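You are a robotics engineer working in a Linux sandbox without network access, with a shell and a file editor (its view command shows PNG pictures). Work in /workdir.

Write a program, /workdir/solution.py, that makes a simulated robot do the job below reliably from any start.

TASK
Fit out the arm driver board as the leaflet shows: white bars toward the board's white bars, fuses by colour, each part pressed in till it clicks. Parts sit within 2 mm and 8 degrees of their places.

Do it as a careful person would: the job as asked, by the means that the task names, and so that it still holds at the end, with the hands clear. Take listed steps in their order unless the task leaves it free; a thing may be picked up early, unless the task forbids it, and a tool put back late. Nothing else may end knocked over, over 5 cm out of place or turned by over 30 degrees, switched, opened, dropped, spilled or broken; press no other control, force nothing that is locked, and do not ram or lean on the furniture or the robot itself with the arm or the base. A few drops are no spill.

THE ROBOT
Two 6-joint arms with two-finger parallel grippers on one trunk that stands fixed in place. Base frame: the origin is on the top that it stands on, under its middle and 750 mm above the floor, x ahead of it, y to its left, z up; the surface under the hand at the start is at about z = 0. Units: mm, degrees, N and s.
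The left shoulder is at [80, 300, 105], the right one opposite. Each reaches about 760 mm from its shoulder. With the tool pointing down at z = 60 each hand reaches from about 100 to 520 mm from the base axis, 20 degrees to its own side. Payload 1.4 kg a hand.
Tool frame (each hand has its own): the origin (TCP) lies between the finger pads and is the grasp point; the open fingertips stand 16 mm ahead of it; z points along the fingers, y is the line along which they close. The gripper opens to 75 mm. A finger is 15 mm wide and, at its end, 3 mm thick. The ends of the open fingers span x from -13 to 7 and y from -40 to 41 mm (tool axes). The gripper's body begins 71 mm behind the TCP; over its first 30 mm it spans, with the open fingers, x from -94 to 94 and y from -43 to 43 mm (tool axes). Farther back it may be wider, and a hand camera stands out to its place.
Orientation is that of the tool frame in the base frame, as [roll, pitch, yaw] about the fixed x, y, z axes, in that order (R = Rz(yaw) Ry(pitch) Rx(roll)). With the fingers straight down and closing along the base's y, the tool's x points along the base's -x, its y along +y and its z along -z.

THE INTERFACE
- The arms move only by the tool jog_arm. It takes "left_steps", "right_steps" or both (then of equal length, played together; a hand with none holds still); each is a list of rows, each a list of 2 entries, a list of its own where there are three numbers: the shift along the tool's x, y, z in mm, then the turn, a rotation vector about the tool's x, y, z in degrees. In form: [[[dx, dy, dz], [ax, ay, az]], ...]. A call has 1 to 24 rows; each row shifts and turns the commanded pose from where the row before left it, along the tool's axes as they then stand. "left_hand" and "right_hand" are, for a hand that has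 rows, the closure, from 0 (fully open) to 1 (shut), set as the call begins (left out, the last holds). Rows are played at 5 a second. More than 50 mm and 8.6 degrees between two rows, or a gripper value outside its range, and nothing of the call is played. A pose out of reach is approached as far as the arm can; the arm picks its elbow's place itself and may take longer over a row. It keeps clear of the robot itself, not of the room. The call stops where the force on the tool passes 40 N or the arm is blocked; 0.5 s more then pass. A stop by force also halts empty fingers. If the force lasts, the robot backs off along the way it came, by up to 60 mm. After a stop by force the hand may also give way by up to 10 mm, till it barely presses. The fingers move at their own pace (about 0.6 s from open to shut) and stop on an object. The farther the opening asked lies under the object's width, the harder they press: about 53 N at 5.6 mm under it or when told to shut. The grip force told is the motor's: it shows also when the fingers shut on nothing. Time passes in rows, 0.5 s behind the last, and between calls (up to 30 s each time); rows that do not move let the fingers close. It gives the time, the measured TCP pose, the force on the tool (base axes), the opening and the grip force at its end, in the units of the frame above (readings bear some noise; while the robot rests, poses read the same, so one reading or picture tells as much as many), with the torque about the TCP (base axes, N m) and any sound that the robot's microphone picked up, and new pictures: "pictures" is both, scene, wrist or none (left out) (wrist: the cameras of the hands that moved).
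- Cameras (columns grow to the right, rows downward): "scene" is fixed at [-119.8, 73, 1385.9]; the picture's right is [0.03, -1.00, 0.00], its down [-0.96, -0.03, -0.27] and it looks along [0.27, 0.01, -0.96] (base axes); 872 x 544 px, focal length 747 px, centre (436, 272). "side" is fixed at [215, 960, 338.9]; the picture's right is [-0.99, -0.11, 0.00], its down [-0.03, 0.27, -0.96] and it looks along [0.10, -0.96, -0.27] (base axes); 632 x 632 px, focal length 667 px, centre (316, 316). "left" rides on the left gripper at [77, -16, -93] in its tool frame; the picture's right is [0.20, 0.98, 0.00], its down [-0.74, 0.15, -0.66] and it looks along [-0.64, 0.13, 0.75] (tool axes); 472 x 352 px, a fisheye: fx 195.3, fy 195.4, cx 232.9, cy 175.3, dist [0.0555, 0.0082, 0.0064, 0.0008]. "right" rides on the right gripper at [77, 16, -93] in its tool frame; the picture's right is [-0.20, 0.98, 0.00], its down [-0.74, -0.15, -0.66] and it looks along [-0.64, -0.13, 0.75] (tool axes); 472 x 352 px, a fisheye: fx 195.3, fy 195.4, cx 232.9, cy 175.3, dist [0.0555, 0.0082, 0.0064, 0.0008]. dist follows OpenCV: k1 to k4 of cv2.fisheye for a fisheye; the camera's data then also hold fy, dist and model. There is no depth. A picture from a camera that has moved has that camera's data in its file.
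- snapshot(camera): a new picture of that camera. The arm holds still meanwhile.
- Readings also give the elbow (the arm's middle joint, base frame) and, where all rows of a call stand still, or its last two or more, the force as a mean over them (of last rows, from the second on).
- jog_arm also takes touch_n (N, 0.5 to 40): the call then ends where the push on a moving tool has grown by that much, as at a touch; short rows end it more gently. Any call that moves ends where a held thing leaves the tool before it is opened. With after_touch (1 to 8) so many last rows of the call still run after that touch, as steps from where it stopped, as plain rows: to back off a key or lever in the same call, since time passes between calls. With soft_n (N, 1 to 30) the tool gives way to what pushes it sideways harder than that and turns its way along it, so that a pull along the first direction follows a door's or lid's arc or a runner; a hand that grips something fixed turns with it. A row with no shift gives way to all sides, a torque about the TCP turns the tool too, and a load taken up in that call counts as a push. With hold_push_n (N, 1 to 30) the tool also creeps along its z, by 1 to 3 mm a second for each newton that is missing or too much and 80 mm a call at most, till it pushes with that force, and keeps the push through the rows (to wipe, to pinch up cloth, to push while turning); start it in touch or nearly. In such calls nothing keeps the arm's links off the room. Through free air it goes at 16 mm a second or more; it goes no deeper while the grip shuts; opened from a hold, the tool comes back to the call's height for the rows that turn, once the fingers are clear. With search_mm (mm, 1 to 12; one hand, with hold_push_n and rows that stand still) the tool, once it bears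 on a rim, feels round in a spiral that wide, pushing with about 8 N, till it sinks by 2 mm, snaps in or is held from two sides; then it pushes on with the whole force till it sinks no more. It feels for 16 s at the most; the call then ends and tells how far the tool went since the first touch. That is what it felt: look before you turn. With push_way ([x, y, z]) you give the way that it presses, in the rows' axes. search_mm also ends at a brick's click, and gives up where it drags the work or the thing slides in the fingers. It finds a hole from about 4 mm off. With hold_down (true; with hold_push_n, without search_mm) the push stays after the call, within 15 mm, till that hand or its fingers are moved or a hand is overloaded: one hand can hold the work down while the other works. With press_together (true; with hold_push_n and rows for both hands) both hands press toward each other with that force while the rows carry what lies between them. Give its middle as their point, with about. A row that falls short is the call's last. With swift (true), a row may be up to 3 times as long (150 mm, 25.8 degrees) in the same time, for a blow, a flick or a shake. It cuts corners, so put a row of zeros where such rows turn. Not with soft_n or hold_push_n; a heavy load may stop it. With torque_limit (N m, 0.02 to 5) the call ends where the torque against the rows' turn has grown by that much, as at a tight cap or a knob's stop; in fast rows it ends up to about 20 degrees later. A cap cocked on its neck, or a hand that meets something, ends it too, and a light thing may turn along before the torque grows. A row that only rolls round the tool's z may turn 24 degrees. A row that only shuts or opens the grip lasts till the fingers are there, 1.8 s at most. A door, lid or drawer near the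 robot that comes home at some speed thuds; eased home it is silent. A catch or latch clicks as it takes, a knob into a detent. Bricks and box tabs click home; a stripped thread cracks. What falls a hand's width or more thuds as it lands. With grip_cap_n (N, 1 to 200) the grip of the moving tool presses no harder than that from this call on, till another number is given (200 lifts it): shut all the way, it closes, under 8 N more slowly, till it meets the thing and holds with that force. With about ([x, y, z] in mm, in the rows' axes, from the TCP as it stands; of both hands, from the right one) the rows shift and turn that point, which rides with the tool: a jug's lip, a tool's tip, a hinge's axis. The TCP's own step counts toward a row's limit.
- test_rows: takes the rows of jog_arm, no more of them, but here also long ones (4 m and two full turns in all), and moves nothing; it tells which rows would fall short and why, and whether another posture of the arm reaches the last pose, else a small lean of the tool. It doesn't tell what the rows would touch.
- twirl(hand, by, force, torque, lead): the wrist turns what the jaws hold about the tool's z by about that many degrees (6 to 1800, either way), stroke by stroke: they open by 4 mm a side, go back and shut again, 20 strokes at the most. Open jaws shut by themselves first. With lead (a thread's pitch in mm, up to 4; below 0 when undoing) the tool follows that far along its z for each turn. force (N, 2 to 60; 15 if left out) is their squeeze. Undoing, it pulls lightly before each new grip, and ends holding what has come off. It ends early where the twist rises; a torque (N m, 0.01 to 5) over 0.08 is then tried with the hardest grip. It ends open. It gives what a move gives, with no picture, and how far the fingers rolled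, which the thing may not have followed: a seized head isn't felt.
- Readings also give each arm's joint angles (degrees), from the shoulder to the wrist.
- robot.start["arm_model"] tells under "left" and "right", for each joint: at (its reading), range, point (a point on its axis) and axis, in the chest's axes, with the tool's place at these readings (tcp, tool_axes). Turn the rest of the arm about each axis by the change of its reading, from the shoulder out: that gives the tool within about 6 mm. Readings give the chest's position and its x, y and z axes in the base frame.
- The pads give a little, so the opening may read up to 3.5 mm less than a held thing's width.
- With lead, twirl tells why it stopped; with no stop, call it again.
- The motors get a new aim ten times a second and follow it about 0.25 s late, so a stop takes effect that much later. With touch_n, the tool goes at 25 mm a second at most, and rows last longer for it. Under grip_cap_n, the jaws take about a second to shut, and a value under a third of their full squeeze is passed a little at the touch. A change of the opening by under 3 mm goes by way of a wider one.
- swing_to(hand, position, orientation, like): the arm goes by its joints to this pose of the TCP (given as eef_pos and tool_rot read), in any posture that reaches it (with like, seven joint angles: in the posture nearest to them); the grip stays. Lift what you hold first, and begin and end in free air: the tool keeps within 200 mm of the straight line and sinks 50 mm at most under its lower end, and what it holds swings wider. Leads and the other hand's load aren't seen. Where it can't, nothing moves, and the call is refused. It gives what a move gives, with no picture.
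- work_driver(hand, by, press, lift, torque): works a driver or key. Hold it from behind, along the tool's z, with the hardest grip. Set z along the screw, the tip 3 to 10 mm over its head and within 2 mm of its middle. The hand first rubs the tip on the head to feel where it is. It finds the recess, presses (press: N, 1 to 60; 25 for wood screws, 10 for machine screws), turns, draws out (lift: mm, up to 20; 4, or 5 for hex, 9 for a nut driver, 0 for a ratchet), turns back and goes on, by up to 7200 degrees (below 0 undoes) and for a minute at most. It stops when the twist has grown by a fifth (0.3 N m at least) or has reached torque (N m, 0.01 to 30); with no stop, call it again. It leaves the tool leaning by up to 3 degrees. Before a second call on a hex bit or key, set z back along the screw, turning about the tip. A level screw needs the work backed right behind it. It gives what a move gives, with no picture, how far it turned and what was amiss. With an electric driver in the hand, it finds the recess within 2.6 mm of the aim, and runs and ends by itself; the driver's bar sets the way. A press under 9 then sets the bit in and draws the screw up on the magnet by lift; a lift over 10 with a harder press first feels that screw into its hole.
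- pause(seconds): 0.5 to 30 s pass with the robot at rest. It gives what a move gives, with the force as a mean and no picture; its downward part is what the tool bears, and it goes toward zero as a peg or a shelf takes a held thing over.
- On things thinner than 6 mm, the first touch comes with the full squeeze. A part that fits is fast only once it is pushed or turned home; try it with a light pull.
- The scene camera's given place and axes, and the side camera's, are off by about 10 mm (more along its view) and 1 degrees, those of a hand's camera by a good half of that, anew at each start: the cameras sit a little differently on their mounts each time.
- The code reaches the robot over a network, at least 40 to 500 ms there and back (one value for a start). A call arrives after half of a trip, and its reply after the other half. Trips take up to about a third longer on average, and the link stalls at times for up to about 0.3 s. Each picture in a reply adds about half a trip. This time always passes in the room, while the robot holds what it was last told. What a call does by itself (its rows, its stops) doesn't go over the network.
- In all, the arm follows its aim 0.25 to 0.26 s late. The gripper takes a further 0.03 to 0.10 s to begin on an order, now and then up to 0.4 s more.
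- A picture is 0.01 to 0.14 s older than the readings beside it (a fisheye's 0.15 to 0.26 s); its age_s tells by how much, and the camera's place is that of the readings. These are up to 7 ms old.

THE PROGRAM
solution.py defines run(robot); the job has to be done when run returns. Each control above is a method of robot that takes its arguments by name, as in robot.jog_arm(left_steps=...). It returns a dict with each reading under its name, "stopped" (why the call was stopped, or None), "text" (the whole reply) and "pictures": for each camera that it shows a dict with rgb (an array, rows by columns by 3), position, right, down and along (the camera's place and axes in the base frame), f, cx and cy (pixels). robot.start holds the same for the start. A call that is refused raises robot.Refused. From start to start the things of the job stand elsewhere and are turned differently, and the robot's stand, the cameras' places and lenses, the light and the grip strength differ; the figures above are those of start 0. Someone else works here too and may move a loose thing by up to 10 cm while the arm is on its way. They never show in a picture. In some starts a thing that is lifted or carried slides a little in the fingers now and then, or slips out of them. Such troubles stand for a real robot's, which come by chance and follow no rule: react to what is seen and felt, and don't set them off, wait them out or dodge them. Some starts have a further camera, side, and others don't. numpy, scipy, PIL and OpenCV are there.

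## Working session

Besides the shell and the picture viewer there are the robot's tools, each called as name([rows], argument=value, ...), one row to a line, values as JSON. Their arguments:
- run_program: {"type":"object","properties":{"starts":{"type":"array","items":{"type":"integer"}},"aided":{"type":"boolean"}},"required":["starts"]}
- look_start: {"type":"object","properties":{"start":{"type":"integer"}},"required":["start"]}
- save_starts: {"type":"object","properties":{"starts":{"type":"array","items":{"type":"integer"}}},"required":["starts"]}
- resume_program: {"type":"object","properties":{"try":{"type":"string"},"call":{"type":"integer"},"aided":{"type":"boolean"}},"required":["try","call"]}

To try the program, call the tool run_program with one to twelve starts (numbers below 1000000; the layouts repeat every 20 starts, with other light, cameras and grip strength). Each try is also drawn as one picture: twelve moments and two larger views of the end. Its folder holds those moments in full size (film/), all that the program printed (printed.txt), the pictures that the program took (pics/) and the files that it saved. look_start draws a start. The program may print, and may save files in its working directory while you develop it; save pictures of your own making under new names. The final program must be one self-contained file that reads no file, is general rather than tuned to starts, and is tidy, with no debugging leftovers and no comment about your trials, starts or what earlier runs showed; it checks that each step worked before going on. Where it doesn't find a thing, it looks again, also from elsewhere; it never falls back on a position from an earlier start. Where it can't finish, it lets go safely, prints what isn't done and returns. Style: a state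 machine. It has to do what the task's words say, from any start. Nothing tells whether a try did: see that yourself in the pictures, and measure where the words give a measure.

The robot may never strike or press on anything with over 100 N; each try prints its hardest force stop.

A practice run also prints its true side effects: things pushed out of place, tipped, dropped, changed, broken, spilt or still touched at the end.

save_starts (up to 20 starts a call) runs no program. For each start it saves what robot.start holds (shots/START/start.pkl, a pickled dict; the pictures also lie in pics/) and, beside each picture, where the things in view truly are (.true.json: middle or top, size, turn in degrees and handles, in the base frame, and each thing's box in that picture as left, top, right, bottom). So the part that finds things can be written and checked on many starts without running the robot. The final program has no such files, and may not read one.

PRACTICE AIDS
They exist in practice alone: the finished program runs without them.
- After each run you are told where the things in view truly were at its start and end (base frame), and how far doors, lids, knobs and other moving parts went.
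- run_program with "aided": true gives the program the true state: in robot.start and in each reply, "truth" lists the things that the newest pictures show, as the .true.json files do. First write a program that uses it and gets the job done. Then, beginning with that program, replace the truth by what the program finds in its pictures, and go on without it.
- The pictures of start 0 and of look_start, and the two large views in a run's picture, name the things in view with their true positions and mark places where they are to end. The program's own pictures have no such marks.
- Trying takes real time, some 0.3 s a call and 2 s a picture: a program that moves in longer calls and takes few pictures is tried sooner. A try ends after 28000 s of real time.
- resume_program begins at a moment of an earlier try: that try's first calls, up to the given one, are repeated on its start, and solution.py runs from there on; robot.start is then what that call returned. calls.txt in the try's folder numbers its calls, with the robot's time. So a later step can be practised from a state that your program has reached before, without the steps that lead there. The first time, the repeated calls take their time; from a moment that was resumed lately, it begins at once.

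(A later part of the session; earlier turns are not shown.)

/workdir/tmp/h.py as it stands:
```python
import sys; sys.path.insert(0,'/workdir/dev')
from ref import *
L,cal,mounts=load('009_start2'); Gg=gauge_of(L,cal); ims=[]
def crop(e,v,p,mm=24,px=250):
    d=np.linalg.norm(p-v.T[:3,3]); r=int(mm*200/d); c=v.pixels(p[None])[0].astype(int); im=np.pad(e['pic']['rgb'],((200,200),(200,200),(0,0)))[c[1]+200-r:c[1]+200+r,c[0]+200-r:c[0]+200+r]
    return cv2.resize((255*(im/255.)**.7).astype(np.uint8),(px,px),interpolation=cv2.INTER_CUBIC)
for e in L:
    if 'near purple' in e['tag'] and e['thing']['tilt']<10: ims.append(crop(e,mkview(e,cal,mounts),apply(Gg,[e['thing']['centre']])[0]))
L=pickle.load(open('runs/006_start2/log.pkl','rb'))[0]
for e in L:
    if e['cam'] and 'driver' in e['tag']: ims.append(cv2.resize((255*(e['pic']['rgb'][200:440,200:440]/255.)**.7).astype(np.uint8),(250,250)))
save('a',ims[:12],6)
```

```bash
cd /workdir; cat src/g_parts.py src/h_world.py
```

```text
# ---------------------------------------------------------------------- parts

@dataclass
class Faces:
    """Two opposite faces of a part that the fingers can close on, along one of its axes."""
    axis: int
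    width: float
    middle: tuple
    depths: tuple            # how far the fingertips may reach past the middle, the best first
    cost: float = 0.0
    leans: tuple = (0, 180)  # of the fingers, from coming straight down against `up`
    deepest: float = np.inf  # no point of the fingers gets farther than this under the middle
    up: tuple = (0, 0, 1)


@dataclass(eq=False)
class Grasp:
    """The tool's pose in a part's frame."""
    T: np.ndarray
    width: float
    cost: float = 0.0
    slack: int = 0           # 1 once the part is held so, when less is asked of its margins


def grasps_on(faces):
    points, up = finger_points(faces.width), np.array(faces.up, float)
    for lean, turn, (rank, depth) in itertools.product(range(-165, 181, 15), (1, -1), enumerate(faces.depths)):
        closing = turn * np.eye(3)[faces.axis]
        R = np.c_[np.cross(up, closing), closing, -up] @ rot(1, lean * DEG)
        T = pose(R, faces.middle) @ shift(0.3 * depth, 0, depth - TIP)
        lift = max(((faces.middle - apply(T, points)) @ up).max() - faces.deepest, 0)
        if faces.leans[0] <= abs(lean) <= faces.leans[1] and lift < 3:
            yield Grasp(pose(p=lift * up) @ T, faces.width, faces.cost + 0.3 * rank + 0.1 * lift)


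class Kind:
    """A kind of part: how it looks, how it can be held and where it goes on the board."""

    ANY_TURN = turns(sphere(60), 20)

    def __init__(self, step, name, solids, colours, faces, seats, socket_top, ups=((0, 0, 1),)):
        self.step, self.name, self.solids, self.colours, self.model = step, name, solids, colours, Model(solids)
        self.looks = Looks(solids, sorted({material.split(":")[0] for material, _ in solids}))
        self.centre, self.corners, self.radius = self.looks.centre, self.looks.corners, self.looks.radius
        self.grasps = [grasp for pair in faces for grasp in grasps_on(pair)]
        self.seats, self.usual = [shift(*seat) for seat in seats], turns(ups[:1], 36)
        self.travel = socket_top - seats[0][2]
        self.keyed = any(material == "white" for material, _ in solids)
        self.ups, self.height = ups, np.ptp(self.corners @ ups[0])
        about = shift(*max(self.model.solids, key=lambda corners: np.prod(np.ptp(corners, axis=0))).mean(0))
        self.flips = [about @ pose(rot(axis, np.pi)) @ inv(about) for axis in range(3)]

    def middle(self, T):
        return apply(T, [self.centre])[..., 0, :]

    def identify(self, views, spot, reach, scenery):
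        """The fit that best explains the views, of a part that lies within reach of a spot."""
        def fitted(T):
            return fit(views, self.model, T, spread(3, 10), ((2, 3), (1, 6)), scenery, stiffness=2, wobble=0.6)

        marked = [self.looks.marks(view, spot + (0, 0, 12), reach + 2, scenery) for view in views]
        fits = [fitted(T) for R, count in ((self.usual, 3), (self.ANY_TURN, 4))
                for T in self.looks.search(marked, self.looks.lying(R, spot), reach)[:count]]
        best = max(fits, key=lambda found: found.explained)
        return max([best] + [fitted(best.T @ flip) for flip in self.flips], key=lambda found: found.explained)


def fuse_kind(colour, x):
    faces, ups = [Faces(1, 4.5, (0, 0, 14.5), (4, 2), leans=(0, 45))], ((0, 1, 0), (0, -1, 0))
    for up in ups:
        faces += [Faces(0, 18.4, (0, 0, z), (1.5,), cost, (0, 45), 1.5, up) for z, cost in ((9, 0.2), (7.5, 0.2), (13, 0.4))]
        faces.append(Faces(2, 18.8, (0, 0, 9.4), (1.5,), 1.0, (0, 45), 1.5, up))
    return Kind(4, colour + " fuse", fuse_solids(colour), (colour,), faces, [(x, -47.6, 18.3)], 24.9, ups)


def leaflet_order():
    """The kinds of part, in the order of the leaflet's steps."""
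    dark = ("glass", "navy", "slate")
    display = [Faces(0, 33.8, (0, 0, 12.7), (4, 2.5)), Faces(1, 32.8, (0, 0, 12.7), (4, 2.5)),
               Faces(1, 26, (0, 0, 8), (2,), 0.3, (135, 180))]
    processor = [*(Faces(1, 23.5, (x, 0, 12.7), (4, 2.5), abs(x) / 20) for x in (0, -14, 14)),
                 Faces(0, 55, (0, 0, 12.7), (4, 2.5), 1.0)]
    driver = [Faces(0, 16.8, (0, 3.8, 22), (5, 3), 0, (0, 105), 7), Faces(1, 16, (0, 3.8, 22), (5, 3), 0.2, (0, 105), 7),
              Faces(0, 25.9, (0, 0, 12.7), (4, 2.5), 0.2), Faces(1, 33, (0, 0, 12.7), (4, 2.5), 0.2)]
    relay = [Faces(axis, width, (0, 0, z), (6, 3), 0.2 * (1 - axis) + 0.1 * (z != 25))
             for axis, width in enumerate((22.5, 15.5)) for z in (14, 25, 29)]
    plug = [Faces(axis, width, (0, 0, z), (5, 2.5), 0.2 * (1 - axis) + 0.1 * (z != 18))
            for axis, width in enumerate((21.5, 13.5)) for z in (11, 18)]
    return [Kind(2, "display", display_solids(), dark, display, [(3, -5.6, 18)], 23),
            Kind(2, "processor", processor_solids(), dark, processor, [(-56, -5.6, 18)], 23),
            Kind(3, "driver", driver_solids(), ("purple",), driver, [(x, 41.24, 18) for x in DRIVER_X], 23),
            *map(fuse_kind, ("red", "blue", "yellow"), FUSE_X),
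            Kind(5, "plug", plug_solids(), ("green",), plug, [(x, -47.6, 16.5) for x in PLUG_X], 24.9),
            Kind(6, "relay", relay_solids(), ("orange",), relay, [(x, -5.6, 16.4) for x in RELAY_X], 25.4)]


# ---------------------------------------------------------------------- world

@dataclass(eq=False)
class Part:
    """A loose part.  Until it has been seen from near, only its place counts, not its turn."""
    kind: Kind
    T: np.ndarray
    score: float
    exact: bool = False
    shunned: int = 0  # how often no plan was found for it

    @property
    def middle(self):
        return self.kind.middle(self.T)


@dataclass(eq=False)
class Seat:
    """A part's place on the board."""
    kind: Kind
    T: np.ndarray
    taken: bool = False


class World:
    """What is known of the things on the table."""

    POLE = [disc("", 0, 0, 52, 0, 60)[1], disc("", 0, 0, 36, 0, 300)[1]]
    TRAY_EDGE = Model(TRAY_RIM + [TRAY_CARD])
    CELL = 3.0

    def __init__(self, calibration):
        self.calibration, self.kinds = calibration, leaflet_order()
        self.seats = [Seat(kind, T) for kind in self.kinds for T in kind.seats]
        self.trays = (Landmark("modules tray", modules_tray_solids(), ("pink",), 10),
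                      Landmark("fuse tray", fuse_tray_solids(), ("pink",), 11))
        self.leaflet, self.parts = None, []
        self.model_board()

    def model_board(self):
        solids = board_solids()
        for seat in self.seats:
            if seat.taken:
                solids += [(":".join([ink, seat.kind.name, *rest]), corners)
                           for material, corners in moved(seat.T, seat.kind.solids)
                           for ink, *rest in [material.split(":")] if corners[:, 2].max() > 26]
        self.board = Landmark("board", solids, ("pcb", "socket", "red", "yellow", "purple", "orange"), 19)

    def place(self, landmark):
        return self.calibration.place(landmark.name)

    def refresh(self, views):
        """Gives views their cameras' poses by the newest calibration."""
        for view in views:
            T = self.calibration.camera(view.side, view.q, view.way)
            view.T, view.fingers = T, (view.fingers[0], T @ inv(view.T) @ view.fingers[1])

    def complete(self):
        return all(self.place(landmark) is not None for landmark in (self.board, *self.trays))

    def learn(self, landmark, view, found):
        """Takes a landmark's fit to a view into the calibration.  Returns its pose as the view then shows it."""
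        seen, before = inv(view.T) @ found.T, self.place(landmark)
        self.calibration.add(view, landmark.name, found)
        self.calibration.solve()
        self.refresh([view])
        if before is not None and landmark in self.trays:
            self.carry(before, self.place(landmark))
        return view.T @ seen

    def register(self, view):
        """Looks for the board and the trays in a view and learns from them."""
        for landmark in (self.board, *self.trays):
            if found := landmark.find(view.hide(*view.fingers, 4 if view.sure else 12), self.place(landmark)):
                self.learn(landmark, view, found)

    def carry(self, before, after):
        """The parts in a tray go along with it."""
        for part in self.parts:
            if (abs(apply(inv(before), [part.middle])[0, :2]) < TRAY_BOTTOM[1][-1, :2]).all():
                part.T = after @ inv(before) @ part.T

    def fixtures(self):
        """The board and the trays, as models with their poses."""
        pairs = [(landmark.model, self.place(landmark)) for landmark in (self.board, *self.trays)]
        pairs += [(self.TRAY_EDGE, self.place(tray)) for tray in self.trays]
        return [(model, T) for model, T in pairs if T is not None]

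    def scenery(self, without=None):
        return self.fixtures() + [(part.kind.model, part.T) for part in self.parts if part.exact and part is not without]

    def sides(self):
        """The table is known between these y; beyond the trays lie other things."""
        edges = [apply(self.place(tray), TRAY_BOTTOM[1])[:, 1] for tray in self.trays if self.place(tray) is not None]
        return (np.min(edges) - 15, np.max(edges) + 15) if len(edges) == 2 else (0, 0)

    def terrain(self, without=None):
        low, high = self.sides()
        obstacles = [*self.POLE, box("", (720, 800), (-950, 950), (0, 300))[1],
                     box("", (10, 800), (high, 950), (0, 88))[1], box("", (10, 800), (-950, low), (0, 42 if low else 88))[1]]
        leaflet = self.leaflet if self.leaflet is not None else flat_pose(455, 0, -90 * DEG) @ np.diag([4, 1, 1, 1])
        obstacles += [apply(leaflet, corners) for corners in LEAFLET_SLICES]
        obstacles += [apply(T, corners) for model, T in self.scenery(without) for corners in model.solids]
        obstacles += [disc("", *part.middle[:2], part.kind.radius + 3, 0, 38)[1]
                      for part in self.parts if not part.exact and part is not without]
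        floors = [apply(self.place(tray), TRAY_BOTTOM[1]) for tray in self.trays if self.place(tray) is not None]
        return Terrain(floors, obstacles)

    def colour_maps(self, views, cells, terrain):
        """For each kind: how much of its colour the views show over each cell of the table."""
        inks = sorted({ink for kind in self.kinds for ink in kind.colours})
        maps, weights, fixtures = np.zeros((len(self.kinds),) + cells.shape[:2], np.float32), 0.15, self.fixtures()
        for view in views:
            weight = view_weight(view, cells + (0, 0, 12), terrain)
            if weight.any():
                patch = Patch(view, cells[weight > 0][::7], 30)
                marks = np.zeros(view.image.shape[:2] + (len(inks),), np.float32)
                marks[patch.low[1]:, patch.low[0]:][:patch.height, :patch.width] = evidence(
                    patch.image, inks, patch.backdrops(fixtures))
                for total, kind in zip(maps, self.kinds):
                    image = np.maximum(marks[..., [inks.index(ink) for ink in kind.colours]].max(-1), 0)
                    total += weight * view.sample(cells + (0, 0, 2 + 0.6 * kind.height), image)[0]
                weights = weights + weight
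        return (maps / weights).astype(np.float32)

    def spot_parts(self, views, x, y):
        """Finds anew the parts that lie within a rectangle of the table."""
        self.parts = [part for part in self.parts if not (x[0] < part.middle[0] < x[1] and y[0] < part.middle[1] < y[1])]
        terrain, cells = self.terrain(), grid(np.add(x, (-30, 30)), np.add(y, (-30, 30)), self.CELL)
        low, high = self.sides()
        free = (terrain.layers[terrain.cells(cells)][..., 0] < 10) | (cells[..., 1] < low) | (cells[..., 1] > high)
        for side in SIDES:
            free &= (abs(cells - ARM_FOOT[side])[..., :2] > (52, 108)).any(-1)
        self.found = [] #DEV
        for kind, colour in list(zip(self.kinds, self.colour_maps(views, cells, terrain)))[::-1]:
            for part in self.parts:
                free &= np.linalg.norm((cells - part.middle)[..., :2], axis=-1) > part.kind.radius + 3
            size = 0.35 * kind.radius / self.CELL
            blobs = (smooth(colour * free, size) - 1.5 * smooth(colour * free, 3 * size)) * free
            blobs[(cells[..., 1] < low) | (cells[..., 1] > high)] *= 0.3
            peaks = np.flatnonzero((blobs == cv2.dilate(blobs, np.ones((17, 17)))) & (blobs > 0.02))
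            wanted = sum(seat.kind is kind and not seat.taken for seat in self.seats)
            found = [self.check_spot(kind, views, cells.reshape(-1, 3)[peak], blobs.ravel()[peak], terrain)
                     for peak in peaks[np.argsort(-blobs.ravel()[peaks])][:wanted + 2 if wanted else 0]]
            self.found += found #DEV
            found = sorted(found, key=lambda part: -part.score)
            for k, part in enumerate(found):
                if part.score > (4 if k < wanted else 0.4 * found[wanted - 1].score + 15) and not self.near(part.middle, 20):
                    self.parts.append(part)

    def check_spot(self, kind, views, spot, strength, terrain):
        """A part at a spot that has its colour, scored by how well its model suits the best views."""
        spot = np.r_[spot[:2], terrain.floor[terrain.cells(spot)]]
        weights = np.array([view_weight(view, spot + [[(0, 0, 12)]], terrain).item() for view in views])
        best = [views[i] for i in np.argsort(-weights)[:3] if weights[i] > 0.25 * weights.max()]
        if not best:
            return Part(kind, shift(*spot), 0)
        match = kind.identify(best, spot, 12, self.scenery())
        part = Part(kind, match.T, strength * max(match.agreement, 0) * match.explained)
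        part.dev = strength, match.agreement, match.explained #DEV
        return part

    def measure(self, part, views, terrain):
        """Finds a part's pose from near views, and tells whether that worked."""
        kind = part.kind
        views = [view for view in views if view.share_seen(apply(part.T, kind.corners)) > 0.7]
        if not views:
            return False
        spot = np.r_[part.middle[:2], terrain.floor[terrain.cells(part.middle)]]
        found = kind.identify(views, spot, 16, self.scenery(part))
        colour = kind.looks.colour_share(views, found.T, self.fixtures())
        dprint("   measure %s %s ag %.2f ex %.0f col %.2f tilt %.0f" % (kind.name, kind.middle(found.T), found.agreement, found.explained, colour, np.arccos(found.T[2, 2]) / DEG)) #DEV
        if found.agreement < 0.25 or found.explained < 180 or colour < 0.1:
            return False
        corners = apply(found.T, kind.corners)
        rise = terrain.height(corners).min()
        sight = np.mean([kind.middle(found.T) - view.T[:3, 3] for view in views], 0)
        part.T, part.exact = shift(*sight * (-rise / sight[2] if rise < 4 else 0)) @ found.T, True
        return True

    def near(self, point, reach):
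        return [part for part in self.parts if np.linalg.norm((part.middle - point)[:2]) < reach]


def view_weight(view, points, terrain):
    """How sharply and how steeply a view shows a grid of points; zero where they are hidden."""
    rays = view.T[:3, 3] - points
    distance = np.linalg.norm(rays, axis=-1)
    shown = view.sample(points)[1] & terrain.in_sight(points, view.T[:3, 3])
    return shown * (view.focal[0] * rays[..., 2] / distance ** 2) ** 2
```

```bash
cd /workdir; cat src/i_plan.py; cat dev/h.py
```

```text
# ------------------------------------------------------------------- planning

BACK, UP = shift(z=-45), shift(z=34)


def lean_of(T):
    """How far a tool is from pointing straight down."""
    return np.arccos(np.clip(-T[..., 2, 2], -1, 1))


@dataclass
class Hold:
    """An arm's grasp on a part at some place, and an opening of the fingers that has room there."""
    arm: Arm
    grasp: Grasp
    gap: float
    cost: float


@dataclass
class Plan:
    """A part is picked and brought to a goal: its seat, by way of a handover if there is a station, or a free place."""
    cost: float
    pick: Hold
    put: Hold
    goal: np.ndarray
    seat: Seat = None
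    station: np.ndarray = None


def hand_solids(side, gap):
    y = -16 if side == "left" else 16
    return finger_solids(gap) + [box("finger", (-94, 14), (-48, 48), (-135, -62)),
                                 box("finger", (60, 110), (y - 21, y + 21), (-135, -78))]


def distance_to(solids, points):
    """From points to convex solids; never more than the true distance."""
    return np.min([(points @ planes[:, :3].T + planes[:, 3]).max(1) for planes in solids], 0)


class Planner:
    """Chooses grasps, and the way by which a part gets to its seat."""

    HANDOVER, SET_DOWN = 3.0, 2.5

    def __init__(self, mover, world):
        self.mover, self.world, self.random, self.hands = mover, world, mover.random, {}

    def holds(self, arm, grasps, T, inserting=False):
        """Those of the grasps with which an arm can take or leave a part at T."""
        terrain, holds = self.mover.terrain, []
        for grasp in grasps:
            tool = T @ grasp.T
            if lean_of(tool) > ((33 if inserting else 48) + 8 * grasp.slack) * DEG:
                continue
            (q, *_), margins = arm.joints(np.array([tool, tool @ BACK, UP @ tool]))
            margin = (margins + grasp.slack * np.array([0.02, 0.07, 0.07])).min()
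            if margin < 0.05 or terrain.arm_room(arm.side, q) < 5 - 5 * grasp.slack:
                continue
            way = shift(z=1.5) @ np.array([tool, tool @ shift(z=-8), tool @ shift(z=-20), shift(z=12) @ tool])
            options = []
            for play, cost in ((7, 0), (4.5, 0.4)) if inserting else ((12, 0), (8, 0.2), (5, 0.8)):
                points = np.vstack([self.mover.points(arm, grasp.width + play), finger_points(grasp.width)])
                beside, above = (room.min() for room in terrain.room(way, points))
                if min(beside + 0.2, above + 0.4) > -1.2 * grasp.slack:
                    options.append((cost + 0.4 * max(3 - beside, 0), grasp.width + play))
            if options:
                cost, gap = min(options)
                cost += grasp.cost + (1 + 2 * inserting) * 2 * lean_of(tool) ** 2 + 5 * max(0.25 - margin, 0)
                holds.append(Hold(arm, grasp, gap, cost))
        return sorted(holds, key=lambda hold: hold.cost)

    def picks(self, grasps, T):
        return sorted((hold for arm in self.mover.arms for hold in self.holds(arm, grasps, T)), key=lambda hold: hold.cost)

    def seatings(self, seats, grasps):
        """Every way to stand at one of the seats with a part in hand: (seat, the part's pose, hold)."""
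        board, options = self.world.place(self.world.board), []
        for seat, arm in itertools.product(seats, self.mover.arms):
            for T in [seat.T] if seat.kind.keyed else [seat.T, seat.T @ flat_pose(0, 0, np.pi)]:
                options += [(seat, T, hold) for hold in self.holds(arm, grasps, board @ T, True)]
        return options

    def hand(self, side, gap):
        if (side, gap) not in self.hands:
            self.hands[side, gap] = [hull_planes(corners) for _, corners in hand_solids(side, gap)]
        return self.hands[side, gap]

    def hands_apart(self, giver, taker):
        """The room between two hands at one part, as one comes and the other goes."""
        rooms = []
        for a, b in ((giver, taker), (taker, giver)):
            points = np.vstack([self.mover.points(b.arm, b.grasp.width + 9), finger_points(b.grasp.width)])
            points = apply(inv(a.grasp.T) @ b.grasp.T, np.vstack([points, points - (0, 0, 12)]))
            need = 0.04 * np.linalg.norm(points - (0, 0, TIP), axis=1)
            rooms += [(distance_to(self.hand(a.arm.side, a.grasp.width + play), points) - need).min() for play in (0, 9)]
        return min(rooms)

    def station(self, giver, taker):
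        """A pose in free air at which the taker's shoulder alone brings its fingers straight onto the part, or None."""
        count, mover, draw = 3000, self.mover, self.random.uniform
        spots = draw((170, -230, 90), (440, 230, 270), (count, 3))
        out = spots - ARM_FOOT[taker.arm.side]
        bearing = np.arctan2(out[:, 1], out[:, 0])
        pitch = -np.arctan2(out[:, 2] - 105, np.hypot(out[:, 0], out[:, 1])) + draw(-12, 12, count) * DEG
        tools = tool_pose(spots, bearing, pitch, draw(-10, 10, count) * DEG) @ pose(rot(2, draw(-2, 2, count)))
        stations = tools @ inv(taker.grasp.T)
        for hold in (giver, taker):
            stations = stations[inverse(hold.arm.side, stations @ hold.grasp.T)[1] > 0.08]
        if not len(stations):
            return None
        balls, scores = [], np.inf
        for hold in (giver, taker):
            q, margins = hold.arm.joints(np.array([stations @ hold.grasp.T @ shift(z=-back) for back in (0, 70)]))
            room = np.min([mover.room(hold.arm, each, hold.grasp.width, False) for each in q], 0)
            scores = np.minimum(scores, np.minimum(margins.min(0), room / 70))
            balls.append(arm_balls(hold.arm.side, q[0]))
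        apart = np.minimum(room_between(*balls, first=ARM_BALLS), room_between(*balls, second=ARM_BALLS))
        scores = np.minimum(scores, apart / 70)
        return stations[scores.argmax()] if scores.max() > 0.07 else None

    def to_seat(self, picks, seatings, limit=np.inf):
        """The cheapest plan, under a limit, that leads from one of the picks to one of the seatings."""
        plans = []
        for pick, (seat, goal, put) in itertools.product(picks, seatings):
            if pick.arm is put.arm:
                if pick.grasp is put.grasp:
                    plans.append(Plan(pick.cost + put.cost, pick, put, goal, seat))
            elif pick.grasp.T[:3, 2] @ put.grasp.T[:3, 2] < 0.3 and not put.grasp.slack:
                plans.append(Plan(pick.cost + put.cost + self.HANDOVER, pick, put, goal, seat))
        best, rooms, failures = None, {}, 0
        for plan in sorted(plans, key=lambda plan: plan.cost):
            if plan.cost >= limit or len(rooms) > 400 or failures > 12:
                break
            if plan.pick.arm is not plan.put.arm:
                pair = id(plan.pick), id(plan.put.grasp)
                if pair in rooms:
                    continue
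                rooms[pair] = self.hands_apart(plan.pick, plan.put)
                plan.cost += 0.6 * max(3 - rooms[pair], 0)
                if rooms[pair] < 0.8 - 0.8 * plan.pick.grasp.slack or plan.cost >= limit:
                    continue
                plan.station = self.station(plan.pick, plan.put)
                if plan.station is None:
                    failures += 1
                    continue
            best, limit = plan, plan.cost
        return best

    def free_places(self, kind, rotations, count=1500):
        """Random poses on free ground, with a part turned about the vertical from one of the rotations."""
        terrain = self.mover.terrain
        spots = self.random.uniform((140, -380, 0), (470, 380, 0), (count, 3))
        spots[:, 2] = terrain.floor[terrain.cells(spots)]
        spots = spots[(terrain.distance(spots) - kind.radius > 10) & (spots[:, 2] < 10)]
        yaws = self.random.uniform(-np.pi, np.pi, len(spots))
        places = kind.looks.lying(rot(2, yaws) @ self.random.choice(rotations, len(spots)), spots)
        return places[np.argsort(abs(spots[:, 1]) + abs(spots[:, 0] - 260) + self.random.uniform(0, 250, len(spots)))]

    def anywhere(self, kind, hold):
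        """A plan to put down a part that is held: as it usually lies, or else as it hangs under the hand."""
        for rotations in (turns(kind.ups, 1), [DOWN @ hold.grasp.T[:3, :3].T]):
            for place in self.free_places(kind, rotations):
                for put in self.holds(hold.arm, [hold.grasp], place):
                    if put.cost < 2:
                        return Plan(put.cost, hold, put, place)
        raise Blocked("no place to put it down")

    def by_set_down(self, kind, T, picks, seatings, limit):
        """The cheapest plan that first moves a part to a place from which it can go to a seat."""
        rotations, best, tried = list(turns(kind.ups, 1)), None, 0
        if (np.dot(kind.ups, T[2, :3]) < np.cos(45 * DEG)).all():
            rotations.append(T[:3, :3])
        for place in self.free_places(kind, rotations):
            moves = [(pick.cost + put.cost + self.SET_DOWN, pick, put) for pick in picks[:12]
                     for put in self.holds(pick.arm, [pick.grasp], place)]
            if moves:
                cost, pick, put = min(moves, key=lambda move: move[0])
                onward = self.to_seat(self.picks(kind.grasps, place), seatings, limit - cost)
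                if onward:
                    best = Plan(cost + onward.cost, pick, put, place)
                    limit = best.cost
                tried += 1
                if tried >= (14 if best else 40):
                    break
        return best

    def plan(self, kind, T, picks, seats):
        """The cheapest plan for a part at T that begins with one of the picks, or None."""
        seatings = self.seatings(seats, kind.grasps + [pick.grasp for pick in picks if pick.grasp.slack])
        direct = self.to_seat(picks, seatings)
        limit = direct.cost if direct else np.inf
        least = self.SET_DOWN + 1 + self.HANDOVER * (T[2, 2] < 0.7)
        if picks and seatings and limit > least + picks[0].cost + min(hold.cost for *_, hold in seatings):
            return self.by_set_down(kind, T, picks, seatings, limit) or direct
        return direct
"""dev harness: logging, state pickles, resume"""
from sol import *
import sol,pickle,time,glob,io,os,traceback,sys
np.set_printoptions(precision=2,suppress=True,linewidth=170)
D6=lambda T:log6(T)/spread(1,1)
LOG=[None]
def dprint(*a):
    if LOG[0]: print(*a,file=LOG[0],flush=True)
    else: print(*a)
sol.dprint=dprint
KNOWN=('stopped','text','time_s','eef_pos','tool_rot','force','torque','gap','angles','elbow','position','axes','pictures','truth','taken','arm_model')
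class Rob:
    def __init__(s,robot,n=0): s.robot=robot; s.start=robot.start; s.Refused=robot.Refused; s.n=n; s.truth=robot.start.get('truth') or []; s.last=robot.start; s.trace=[]
    def __getattr__(s,name):
        def call(**k):
            try: r=getattr(s.robot,name)(**k)
            except s.Refused as e: dprint('   ! refused',name,e); raise
            s.n+=1; s.last=r; s.truth=r.get('truth') or s.truth
            s.trace.append((s.n,name,k,{a:b for a,b in r.items() if a not in('pictures','truth')}))
            for key in r:
                if not key.endswith(KNOWN) and 'allow' not in key: dprint('   !',s.n,key,':',str(r[key])[:200])
            if r.get('stopped'): dprint('   !',s.n,'stopped',r['stopped'])
            return r
        return call
class P(pickle.Pickler):
    def persistent_id(s,o):
        if isinstance(o,Rob): return ('robot',)
        if isinstance(o,Kind): return ('kind',o.name)
        if isinstance(o,Terrain): return ('none',)
        if isinstance(o,np.ndarray) and o.ndim==3 and o.shape[2]==3 and o.shape[0]>300: return ('none',)
class U(pickle.Unpickler):
    def persistent_load(s,p): return s.rob if p[0]=='robot' else None if p[0]=='none' else KINDS[p[1]]
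KL=leaflet_order(); KINDS={k.name:k for k in KL}; sol.leaflet_order=lambda:KL
def load_state(f,rob=None):
    u=U(open(f,'rb')); u.rob=rob; return u.load()
VIEWS=[]
_view=Arm.view
def view(s):
    v=_view(s); r=s.robot
    if isinstance(r,Rob): VIEWS.append(dict(n=r.n,side=s.side,q=s.q,way=s.way,gap=s.gap,T=v.T,tool=v.fingers[1],truth=r.truth,pic={k:x for k,x in s.reply['pictures'][s.side].items() if k!='rgb'})); v.n=r.n
    return v
Arm.view=view
def desc(p):
    if not p: return 'NONE'
    h=lambda x:'%s w%.0f g%.0f c%.1f p%s z%s'%(x.arm.side[0],x.grasp.width,x.gap-x.grasp.width,x.cost,x.grasp.T[:3,3].round(),x.grasp.T[:3,2].round(1))
    return '%.1f %s | %s | %s'%(p.cost,'hand%s'%p.station[:3,3].round() if p.station is not None else 'seat%s'%p.goal[:2,3].round() if p.seat else 'down%s'%p.goal[:2,3].round(),h(p.pick),h(p.put))
FITS=[]
class Dev(Job):
    def dev(s,tag,a,b=None,c=None):
        n=s.rob.n
        if tag=='plan': dprint('   plan',desc(a))
        elif isinstance(a,Fit):
            m=a.matches[0]; dprint('   %d %s d%s ag %.2f ex %.0f'%(n,tag,D6(inv(b)@a.T),a.agreement,a.explained)+(' | slid d%s ex %.0f'%(D6(inv(a.T)@c.T),c.explained) if c and c.explained>1.04*a.explained else ''))
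            I=m.patch.image; im=np.hstack([np.clip(I,0,1)**.8,np.clip(I-m.rest,0,1)**.8])*255; cv2.imwrite('m/%03d_%s.png'%(n,tag),im[...,::-1].astype(np.uint8))
            FITS.append((n,tag,s.kind and s.kind.name,a.T,b))
        elif a is None: dprint('   %d %s NONE'%(n,tag))
        elif b is not None: dprint('   %d %s d%s'%(n,tag,D6(inv(b)@a)))
        else: dprint('   %d %s'%(n,tag),a)
    def setback(s,reason,weight=1):
        dprint('   ** %d %s'%(s.rob.n,reason)); s.setbacks[s.kind]+=weight; s.notes=getattr(s,'notes',[])+['%d %s %s'%(s.rob.n,s.kind and s.kind.name[:4],reason[:28])]
    SAVE=('choose','decide','route','align','review')
    LIMIT=1400
    def step(s,state):
        name=state.__name__
        dprint('[%d %.0fs cpu %.0f] %s %s'%(s.rob.n,s.rob.last['time_s'],time.process_time(),name,s.kind.name if s.kind else ''))
        if name in s.SAVE:
            s.state=name; P(open('st/%03d_%s_%.1f.pkl'%(s.rob.n,name,s.rob.last['time_s']),'wb')).dump((s.rob.n,s.rob.last['time_s'],s.__dict__))
        if s.rob.n>s.LIMIT or os.path.exists('/workdir/STOP') or os.path.exists('STOP'): return None
        nxt=super().step(state)
        if name in('survey','search'):
            for p in s.world.parts: dprint('    ',p.kind.name,p.middle,'%.0f'%p.score)
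        return nxt
def main(robot,cls=Dev,state=None):
    rob=Rob(robot); LOG[0]=open('dev.txt','w'); os.makedirs('m',exist_ok=True); os.makedirs('st',exist_ok=True); job=None
    try:
        if robot.start['time_s']>0:
            f=sorted(glob.glob('/workdir/runs/*_start%s/st/*_%.1f.pkl'%(os.getcwd().split('start')[-1],robot.start['time_s'])),key=os.path.getmtime)
            run0=f[0].split('/')[3]; f=[x for x in f if x.split('/')[3]==run0][0]
            job=cls.__new__(cls); n,t,d=load_state(f,rob); job.__dict__=d; rob.n=n; job.notes=[]; dprint('resumed',f); job.survey_terrain()
            if hasattr(job,'resumed'): job.resumed()
            st=getattr(job,state or job.state)
            while st: st=job.step(st)
        else: job=cls(rob); job.rob=rob; job.run()
    except Exception: traceback.print_exc(file=sys.stdout)
    finally:
        pickle.dump((VIEWS,rob.trace,FITS),open('log.pkl','wb')); N=getattr(job,'notes',[])
        print(rob.n,'calls, cpu %.0f;'%time.process_time(),len(N),'setbacks:','; '.join(N[:14]))
def run(robot): main(robot)
class Run:
    """a logged run"""
    def __init__(s,name):
        s.dir=glob.glob('/workdir/runs/%s*'%name)[0]; s.V,s.trace,s.F=pickle.load(open(s.dir+'/log.pkl','rb')); s.VN={v['n']:v for v in s.V}
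        fs=sorted(glob.glob(s.dir+'/pics/*.png'),key=lambda f:int(f.split('/')[-1].split('_')[0])); s.files=dict(zip(sorted(s.VN)[::-1],fs[::-1]))
    def view(s,n):
        v=s.VN[n]; rgb=cv2.imread(s.files[n])[...,::-1]; w=View(dict(v['pic'],rgb=rgb),v['T'])
        w.side,w.q,w.way,w.gap,w.sure,w.n=v['side'],v['q'],v['way'],v['gap'],True,n; w.fingers=(Model(finger_solids(v['gap'])),v['tool'])
        return w.hide(palm_model(v['gap']),v['tool'],3)
    def state(s,n,name=''):
        fs=[f for f in glob.glob(s.dir+'/st/*%s*.pkl'%name) if int(f.split('/')[-1].split('_')[0])<=n]
        f=max(fs,key=lambda f:int(f.split('/')[-1].split('_')[0])); job=Dev.__new__(Dev); job.__dict__=load_state(f,type('R',(),dict(n=n))())[2]; return job
```

```bash
cd /workdir; cat src/j_job.py
```

```text
# -------------------------------------------------------------------- the job

class Job:
    """The state machine.  Each state is a method that returns the next state, or None at the end."""

    PATIENCE = 30  # setbacks for each seat
    SLIPS = exp6([(x, 0, z, 0, turn * DEG, 0) for x, z, turn in ((0, 0, 0), (0, 4, 0), (4, 1, 0), (-4, 1, 0),
                                                                  (0, 1, 12), (0, 1, -12))])
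    AIMS = ((0, 0), (0, 0), (0.9, 0), (-0.9, 0), (0, 0.9), (0, -0.9))

    def __init__(self, robot):
        self.robot, self.calibration = robot, Calibration({side: given_mount(robot.start, side) for side in SIDES})
        self.world, self.mover = World(self.calibration), Mover(robot, self.calibration)
        self.planner, self.arms = Planner(self.mover, self.world), self.mover.arms
        self.kind = self.part = self.plan = self.board = self.last_seen = None
        self.holder = self.held = self.width = None
        self.parked, self.failed, self.setbacks = set(), [], Counter()
        self.misses, self.reviews = 0, 0

    def run(self):
        state = self.start
        while state:
            state = self.step(state)

    def step(self, state):
        try:
            return state()
        except (Stopped, Blocked, self.robot.Refused) as trouble:
            self.setback(f"{state.__name__}: {trouble}")
            return self.recover if self.setbacks[self.kind] < 5 * self.PATIENCE else self.report

    # ---- helpers

    def setback(self, reason, weight=1):
        print(f"{self.kind.name if self.kind else 'table'}: {reason}")
        self.setbacks[self.kind] += weight

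    def given_up(self, kind):
        return self.setbacks[kind] > self.PATIENCE * (np.sqrt(len(kind.seats)) if kind else 1)

    def survey_terrain(self, without=None):
        self.mover.terrain = self.world.terrain(without)

    def park(self, arm):
        if arm.side not in self.parked:
            out = 1 if arm.side == "left" else -1
            self.mover.travel(arm, arm.joints(tool_pose((250, 480 * out, 170), 45 * out * DEG, -20 * DEG))[0])
            self.parked.add(arm.side)

    def use(self, arm):
        """Gets the other arm out of the way."""
        self.park(self.mover.other(arm))
        self.parked.discard(arm.side)

    def nearest_arm(self, point):
        return min(self.arms, key=lambda arm: np.linalg.norm(point - ARM_FOOT[arm.side]) + 100 * (arm.side in self.parked))

    def cover(self, arm, points, count, distances=(200, 380)):
        """Takes pictures that together show the points well."""
        self.use(arm)
        seen, views = np.zeros(len(points)), []
        for _ in range(count):
            q, cameras = self.mover.vantages(arm, points, distances, 5000)
            gain = (np.exp(-2 * seen) * (1 - np.exp(-2 * self.mover.sharpness(arm, cameras, points) ** 2))).sum(1)
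            views.append(self.mover.look_from_best(arm, q, gain / gain.max(), 10))
            seen += self.mover.sharpness(arm, views[-1].T, points) ** 2
            self.world.register(views[-1])
        return views

    def study_board(self, arm, views, count):
        """Looks at the board from postures unlike those so far."""
        self.use(arm)
        for _ in range(count):
            points = apply(self.world.place(self.world.board), grid((-80, 81), (-60, 61), 40, 15).reshape(-1, 3))
            q, cameras = self.mover.vantages(arm, points.mean(0)[None], (150, 330))
            known = [view.q for view in views if view.side == arm.side] + [arm.q]
            novelty = np.linalg.norm(q[:, None] - known, axis=2).min(1)
            sharpness = np.minimum(self.mover.sharpness(arm, cameras, points), 0.9).mean(1)
            views.append(self.mover.look_from_best(arm, q, sharpness + 0.4 * np.minimum(novelty, 1.2)))
            self.world.register(views[-1])

    def look_closely(self, arm, point, radius, earlier=()):
        """Takes a steep, near picture of what lies around a point, from another side than the earlier ones."""
        self.use(arm)
        q, cameras = self.mover.vantages(arm, point[None], (90, 230), 6000)
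        eyes = cameras[:, :3, 3]
        distance = np.linalg.norm(eyes - point, axis=1)
        ways = (eyes - point) / distance[:, None]
        ring = point + radius * sphere(12) * (1, 1, 0.4)
        shown = (self.mover.sharpness(arm, cameras, ring) > 0).mean(1) + self.mover.terrain.in_sight(point, eyes)
        scores = 2 * shown + np.minimum(130 / distance, 1) + 2 * np.minimum(ways[:, 2], 0.75 if earlier else 0.92)
        for view in earlier:
            way = (view.T[:3, 3] - point) / np.linalg.norm(view.T[:3, 3] - point)
            scores += np.minimum(np.linalg.norm(ways - way, axis=1), 0.7)
        view = self.mover.look_from_best(arm, q, scores, 12)
        self.world.register(view)
        return view

    def carry(self, arm, held):
        """Notes which arm has the part, and the part's pose in its tool's frame."""
        for each in self.arms:
            each.load = apply(held, self.kind.corners) if each is arm else np.zeros((0, 3))
        self.holder, self.held = arm, held

    def grip(self, hold, T):
        """Shuts the fingers on the part at T.  Returns its pose in the tool's frame, or None if they missed."""
        arm, grasp = hold.arm, hold.grasp
        error = log6(inv(arm.T) @ T @ grasp.T) * (1, 0, 1, 0, 1, 0)
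        arm.stay(5, gap=0)
        self.dev("grip", "gap %.1f of %.1f, error %s" % (arm.gap, grasp.width, error / spread(1, 1))) #DEV
        if -3.2 < arm.gap - grasp.width < 1.8:
            return exp6(error) @ inv(grasp.T)
        self.setback(f"the fingers stopped at {arm.gap:.1f} mm, not at {grasp.width:.1f} mm")
        self.leave(arm, hold.gap)
        return None

    def leave(self, arm, gap):
        """Opens the fingers and draws them back.  Returns the view from there."""
        arm.stay(3, gap=gap)
        return arm.slide(arm.T @ BACK, free=False, still=2, pictures="wrist")

    def see_held(self, view, doubt=1.0, scenery=()):
        """Measures the part's pose in the hand.  It may have slid, but stays flat against the pads."""
        tool, pads = view.fingers[1], shift(z=10)

        def fitted(held, mm, degrees):
            return fit([view], self.kind.model, tool @ held, carried_spread(inv(pads) @ held, mm, degrees),
                       ((2, 3), (1, 6)), [view.fingers, *scenery], stiffness=2)

        found = fitted(self.held, doubt * np.array([0.4, 0.2, 0.4]), doubt * np.array([0.4, 1, 0.4]))
        slid = max((fitted(pads @ slip @ inv(pads) @ self.held, (3, 0.3, 3), (0.7, 8, 0.7)) for slip in self.SLIPS),
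                   key=lambda each: each.explained)
        self.dev("held", found, tool @ self.held, slid) #DEV
        self.carry(self.holder, inv(tool) @ (slid if slid.explained > 1.1 * found.explained + 15 else found).T)

    def see_board(self, view, T):
        """Measures the board's pose past the fingers and the part at T.  Returns the fit, or None."""
        found = self.world.board.match(view.hide(*view.fingers, 4).hide(self.kind.model, T, 4), self.board, 0.15)
        self.dev("board", found, self.board) #DEV
        if found and found.agreement > 0.55:
            self.board = found.T
            return found
        return None

    def see_both(self, view):
        """Measures the board and the part over it; False if the board is not there any more."""
        before = self.board
        if not self.see_board(view, view.fingers[1] @ self.held):
            return False
        self.see_held(view, 0.7, [(self.world.board.model, self.board)])
        self.dev("offset", self.offset() / spread(1, 1)) #DEV
        return gap_between(before @ self.plan.goal, self.board @ self.plan.goal)[0] < 8

    def see_offered(self, view, T):
        """Measures the pose of the part in the other hand, near T, together with the fingers that hold it."""
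        giver, model = self.holder, self.kind.model
        fingers = moved(inv(self.held), finger_solids(giver.gap))
        view = view.hide(palm_model(giver.gap), T @ inv(self.held), 6)
        both = fit([view], Model(self.kind.solids + fingers), T, spread(3, 1.2), ((4, 4), (2, 4), (1, 4)),
                   [view.fingers], stiffness=2)
        found = fit([view], model, both.T, spread(0.7, 1), ((1, 6),), [view.fingers, (Model(fingers), both.T)], stiffness=2)
        self.dev("both", both, T) #DEV
        self.dev("offered", found, both.T) #DEV
        return found.T

    def offset(self):
        """Of the part in hand from its seat."""
        return log6(inv(self.board @ self.plan.goal) @ self.holder.T @ self.held)

    def over_seat(self, height, x=0.0, y=0.0):
        """The tool's pose with the part's pins at a height over their socket."""
        return self.board @ self.plan.goal @ shift(x, y, self.kind.travel + height) @ inv(self.held)

    def push(self, newtons):
        """Presses the part toward the board and tells whether it clicked."""
        arm = self.holder
        arm.stay(12, hold_push_n=newtons, push_way=(arm.T[:3, :3].T @ -self.board[:3, 2]).tolist())
        self.dev("push", "%d N, offset %s" % (newtons, self.offset() / spread(1, 1))) #DEV
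        return "snap" in arm.reply.get("heard", "")

    def free_seats(self):
        return [seat for seat in self.world.seats if seat.kind is self.kind and not seat.taken]

    # ---- states: finding things

    def start(self):
        self.survey_terrain()
        for arm in self.arms:
            arm.resync()
        return self.survey

    def survey(self):
        """Finds the board, the trays, the leaflet and the parts, and calibrates the arms by them."""
        world, views = self.world, []
        for arm, out in zip(self.arms, (1, -1)):
            if arm.gap < arm.OPEN - 2:
                self.park(arm)
                arm.stay(3, gap=arm.OPEN)
            points = grid((90, 600), (-40, 640), 35, 10).reshape(-1, 3) * (1, out, 1)
            views += self.cover(arm, points[np.linalg.norm(points - ARM_FOOT[arm.side], axis=1) > 70], 7)
            if not arm.measured:
                arm.find_fingers(views[-7:])
                arm.note_lens()
        if not world.complete():
            self.setback("the board or a tray was not found", 8)
            return self.report if self.given_up(self.kind) else self.survey
        world.refresh(views)
        leaflet = find_leaflet([view.hide(*view.fingers, 8) for view in views])
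        world.leaflet = world.leaflet if leaflet is None else leaflet
        self.survey_terrain()
        for arm in self.arms[::-1]:
            self.study_board(arm, views, 3)
        world.refresh(views)
        world.spot_parts([view.hide(*view.fingers, 8) for view in views], (70, 620), np.add(world.sides(), (-80, 80)))
        return self.choose

    def choose(self):
        """Takes a part of the first step of the leaflet that is not done."""
        kinds = [seat.kind for seat in self.world.seats if not seat.taken and not self.given_up(seat.kind)]
        if not kinds:
            return self.review
        self.kind = min(kinds, key=lambda kind: (kind.step, self.setbacks[kind] // 8))
        parts = [part for part in self.world.parts if part.kind is self.kind]
        if not parts:
            self.setback("none is in sight", 5)
            return self.survey
        self.part = min(parts, key=lambda part: (part.shunned, -part.score))
        return self.locate

    def locate(self):
        """Measures the part and its neighbours from near."""
        world, part, views = self.world, self.part, []
        if self.given_up(self.kind):
            return self.choose
        self.survey_terrain()
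        arm = self.nearest_arm(part.middle)
        for _ in range(2):
            views.append(self.look_closely(arm, part.middle, part.kind.radius + 8, views))
        world.refresh(views)
        views = [view.hide(*view.fingers, 4) for view in views]
        if not world.measure(part, views, self.mover.terrain):
            self.setback("it is not where it was")
            world.parts.remove(part)
            self.last_seen = part.middle
            return self.search
        for neighbour in world.near(part.middle, 110):
            if neighbour is not part:
                world.measure(neighbour, views, self.mover.terrain)
        return self.decide

    def search(self):
        """Looks all over the table around the place where the part was last."""
        world, (x, y) = self.world, self.last_seen[:2, None] + (-135, 135)
        self.survey_terrain()
        views = self.cover(self.nearest_arm(self.last_seen), grid(x, y, 20, 10).reshape(-1, 3), 4, (160, 300))
        world.refresh(views)
        world.spot_parts([view.hide(*view.fingers, 5) for view in views], x, y)
        return self.choose

    def find_board(self):
        """Looks for the board from higher up, with the part in hand."""
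        self.setback("the board is not where it was")
        points = apply(self.world.place(self.world.board), grid((-170, 171), (-150, 151), 30, 15).reshape(-1, 3))
        self.cover(self.holder, points, 2, (240, 380))
        return self.route

    # ---- states: moving a part

    def decide(self):
        """Chooses a grasp on the part."""
        part = self.part
        self.survey_terrain(part)
        picks = self.planner.picks(part.kind.grasps, part.T)
        for pick in picks:
            pick.cost += sum(pick.arm is other.arm and pick.grasp.T[:3, 1] @ other.grasp.T[:3, 1] > 0.9
                             for other in self.failed)
        self.plan = self.planner.plan(part.kind, part.T, sorted(picks, key=lambda pick: pick.cost), self.free_seats())
        self.dev("plan", self.plan) #DEV
        if self.plan:
            return self.pick
        self.setback("no way to take it to its seat", 4)
        part.shunned += 1
        return self.choose

    def pick(self):
        """Checks from just over the part that it is still there, takes it and lifts it."""
        part, hold = self.part, self.plan.pick
        arm, kind = hold.arm, part.kind
        self.survey_terrain()
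        self.use(arm)
        view = self.mover.travel(arm, arm.joints(part.T @ hold.grasp.T @ BACK)[0], gap=hold.gap, still=3, pictures="wrist")
        found = fit([view], kind.model, part.T, carried_spread(pose(part.T[:3, :3]), (2.5, 2.5, 0.7), (1, 1, 2.5)),
                    ((2, 4), (1, 6)), [*self.world.scenery(part), view.fingers], stiffness=2)
        self.dev("hover", found, part.T) #DEV
        if found.agreement < 0.3 or found.explained < 120 or gap_between(part.T, found.T)[0] > 7:
            self.setback("it has moved")
            return self.locate
        part.T, self.failed = found.T, self.failed + [hold]
        target = part.T @ hold.grasp.T
        on_floor = self.mover.terrain.height(apply(target, finger_points(hold.grasp.width))).min() < 1.5
        arm.slide(target @ shift(z=-18))
        arm.settle(target, (0, 0, TIP), 0.4 + 0.08 * (hold.gap - hold.grasp.width), 3.0 * on_floor)
        self.dev("at", arm.T, target) #DEV
        held = self.grip(hold, part.T)
        if held is None:
            return self.locate
        self.world.parts.remove(part)
        self.carry(arm, held)
        self.width = hold.grasp.width
        self.survey_terrain()
        self.see_held(arm.slide(UP @ arm.T, free=False, still=2, pictures="wrist"), 3)
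        return self.route

    def route(self):
        """Chooses what to do with the part as it is held now."""
        if self.holder.gap < self.width - 3.5:
            return self.lose
        self.survey_terrain()
        hold = Hold(self.holder, Grasp(inv(self.held), self.width, slack=1), self.width, 0)
        self.plan = not self.given_up(self.kind) and self.planner.plan(self.kind, self.part.T, [hold], self.free_seats())
        self.dev("plan", self.plan) #DEV
        if not self.plan:
            self.setback("no way to its seat as it is held", 2)
            return self.let_go
        if self.plan.station is not None:
            return self.hand_over
        return self.insert if self.plan.seat else self.set_down

    def hand_over(self):
        """One hand holds the part out, and the other takes it."""
        giver, hold = self.holder, self.plan.put
        taker, play = hold.arm, hold.grasp.width + 9
        self.use(giver)
        self.see_held(self.mover.travel(giver, giver.joints(self.plan.station @ inv(self.held))[0], still=2, pictures="wrist"))
        self.parked.clear()
        T = giver.T @ self.held
        view = self.mover.travel(taker, taker.joints(T @ hold.grasp.T @ shift(z=-70))[0], gap=play, still=3, pictures="wrist")
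        T = self.see_offered(view, T)
        T = self.see_offered(taker.slide(T @ hold.grasp.T @ shift(z=-26), still=2, pictures="wrist"), T)
        taker.settle(T @ hold.grasp.T, (0, 0, TIP), 0.5, rise=12)
        self.dev("at", taker.T, T @ hold.grasp.T) #DEV
        held = self.grip(hold, T)
        if held is None:
            taker.slide(taker.T @ BACK)
            return self.route
        self.carry(taker, held)
        giver.stay(3, gap=self.width + 9)
        giver.slide(giver.T @ shift(z=-70), free=False)
        self.width = hold.grasp.width
        self.see_held(taker.stay(1, pictures="wrist"), 3)
        return self.route

    def set_down(self):
        """Puts the part down on free ground."""
        arm, goal = self.holder, self.plan.goal
        self.use(arm)
        self.see_held(self.mover.travel(arm, arm.joints(UP @ goal @ inv(self.held))[0], still=2, pictures="wrist"))
        arm.settle(goal @ inv(self.held), self.held[:3, 3], 3, 1.5)
        self.part.T, self.part.exact = goal, False
        self.world.parts.append(self.part)
        self.carry(None, None)
        self.leave(arm, self.plan.put.gap)
        return self.locate

    def let_go(self):
        """Puts the part down wherever that can be done."""
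        self.plan = self.planner.anywhere(self.kind, Hold(self.holder, Grasp(inv(self.held), self.width, slack=1), 0, 0))
        return self.set_down

    def lose(self):
        self.setback("it slipped out of the fingers")
        self.last_seen = self.holder.T[:3, 3]
        self.carry(None, None)
        return self.search

    # ---- states: fitting a part

    def insert(self):
        """Carries the part over its seat and measures both."""
        arm, world = self.holder, self.world
        self.use(arm)
        self.board = expected = world.place(world.board)
        view = self.mover.travel(arm, arm.joints(self.over_seat(30))[0], still=2, pictures="wrist")
        found = self.see_board(view, view.fingers[1] @ self.held)
        if not found:
            return self.find_board
        self.board = world.learn(world.board, view, found)
        self.see_held(view, 1, [(world.board.model, self.board)])
        self.misses = 0
        distance, angle = gap_between(expected @ self.plan.goal, self.board @ self.plan.goal)
        lean = np.linalg.norm(self.offset()[3:5])
        return self.align if distance < 8 and angle < 5 * DEG and lean < 8 * DEG else self.route

    def align(self):
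        """Sets the pins on their slots."""
        arm, aim = self.holder, self.AIMS[self.misses % len(self.AIMS)]
        if not self.see_both(arm.halt_over(self.over_seat(0, *aim), 6, still=2, pictures="wrist")):
            arm.slide(UP @ arm.T)
            return self.route
        target = self.over_seat(0, *aim)
        arm.trim(target, self.held[:3, 3], 0.4)
        arm.lower(arm.miss(target, self.held[:3, 3])[1] + 0.2 * DEG)
        self.dev("low", self.offset() / spread(1, 1)) #DEV
        return self.press

    def press(self):
        """Presses the part in: harder only if it is seen to have entered its socket."""
        arm = self.holder
        clicked = self.push(16)
        if not clicked:
            arm.resync()
            clicked = self.see_both(arm.stay(1, pictures="wrist")) and self.offset()[2] < self.kind.travel - 2 and self.push(30)
        arm.resync()
        if clicked:
            return self.release
        self.misses += 1
        self.setback("it did not click", 0.5)
        arm.slide(shift(z=18) @ arm.T, free=False)
        if self.misses < 2 * len(self.AIMS):
            return self.align
        arm.slide(shift(z=18) @ arm.T)
        return self.let_go

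    def release(self):
        """Lets go of the part and checks that it stays in its seat."""
        arm, seat, world = self.holder, self.plan.seat, self.world
        self.carry(None, None)
        seat.taken = True
        view = self.leave(arm, self.plan.put.gap)
        self.see_board(view, self.board @ seat.T)
        found = fit([view], self.kind.model, self.board @ seat.T, spread((0.3, 0.3, 3), 1), ((2, 3), (1, 6)),
                    [view.fingers, (world.board.model, self.board)], stiffness=2)
        self.dev("seated", found, self.board @ seat.T) #DEV
        world.model_board()
        self.failed = []
        return self.choose

    def recover(self):
        """Frees a hand that was stopped, and goes on with whatever is in hand."""
        for arm in self.arms:
            if arm.stopped:
                arm.resync()
                if self.holder is arm:
                    arm.slide(UP @ arm.T, free=False)
                else:
                    self.leave(arm, min(arm.gap + 6, arm.OPEN))
        if self.holder:
            return self.route
        return self.choose if self.world.parts else self.survey

    # ---- states: the end

    def review(self):
        return self.finish

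    def finish(self):
        self.survey_terrain()
        for arm in self.arms:
            self.park(arm)
        return self.report

    def report(self):
        missing = [seat.kind.name for seat in self.world.seats if not seat.taken]
        print("Not fitted: " + ", ".join(missing) if missing else "All parts are fitted.")


def run(robot):
    Job(robot).run()
```

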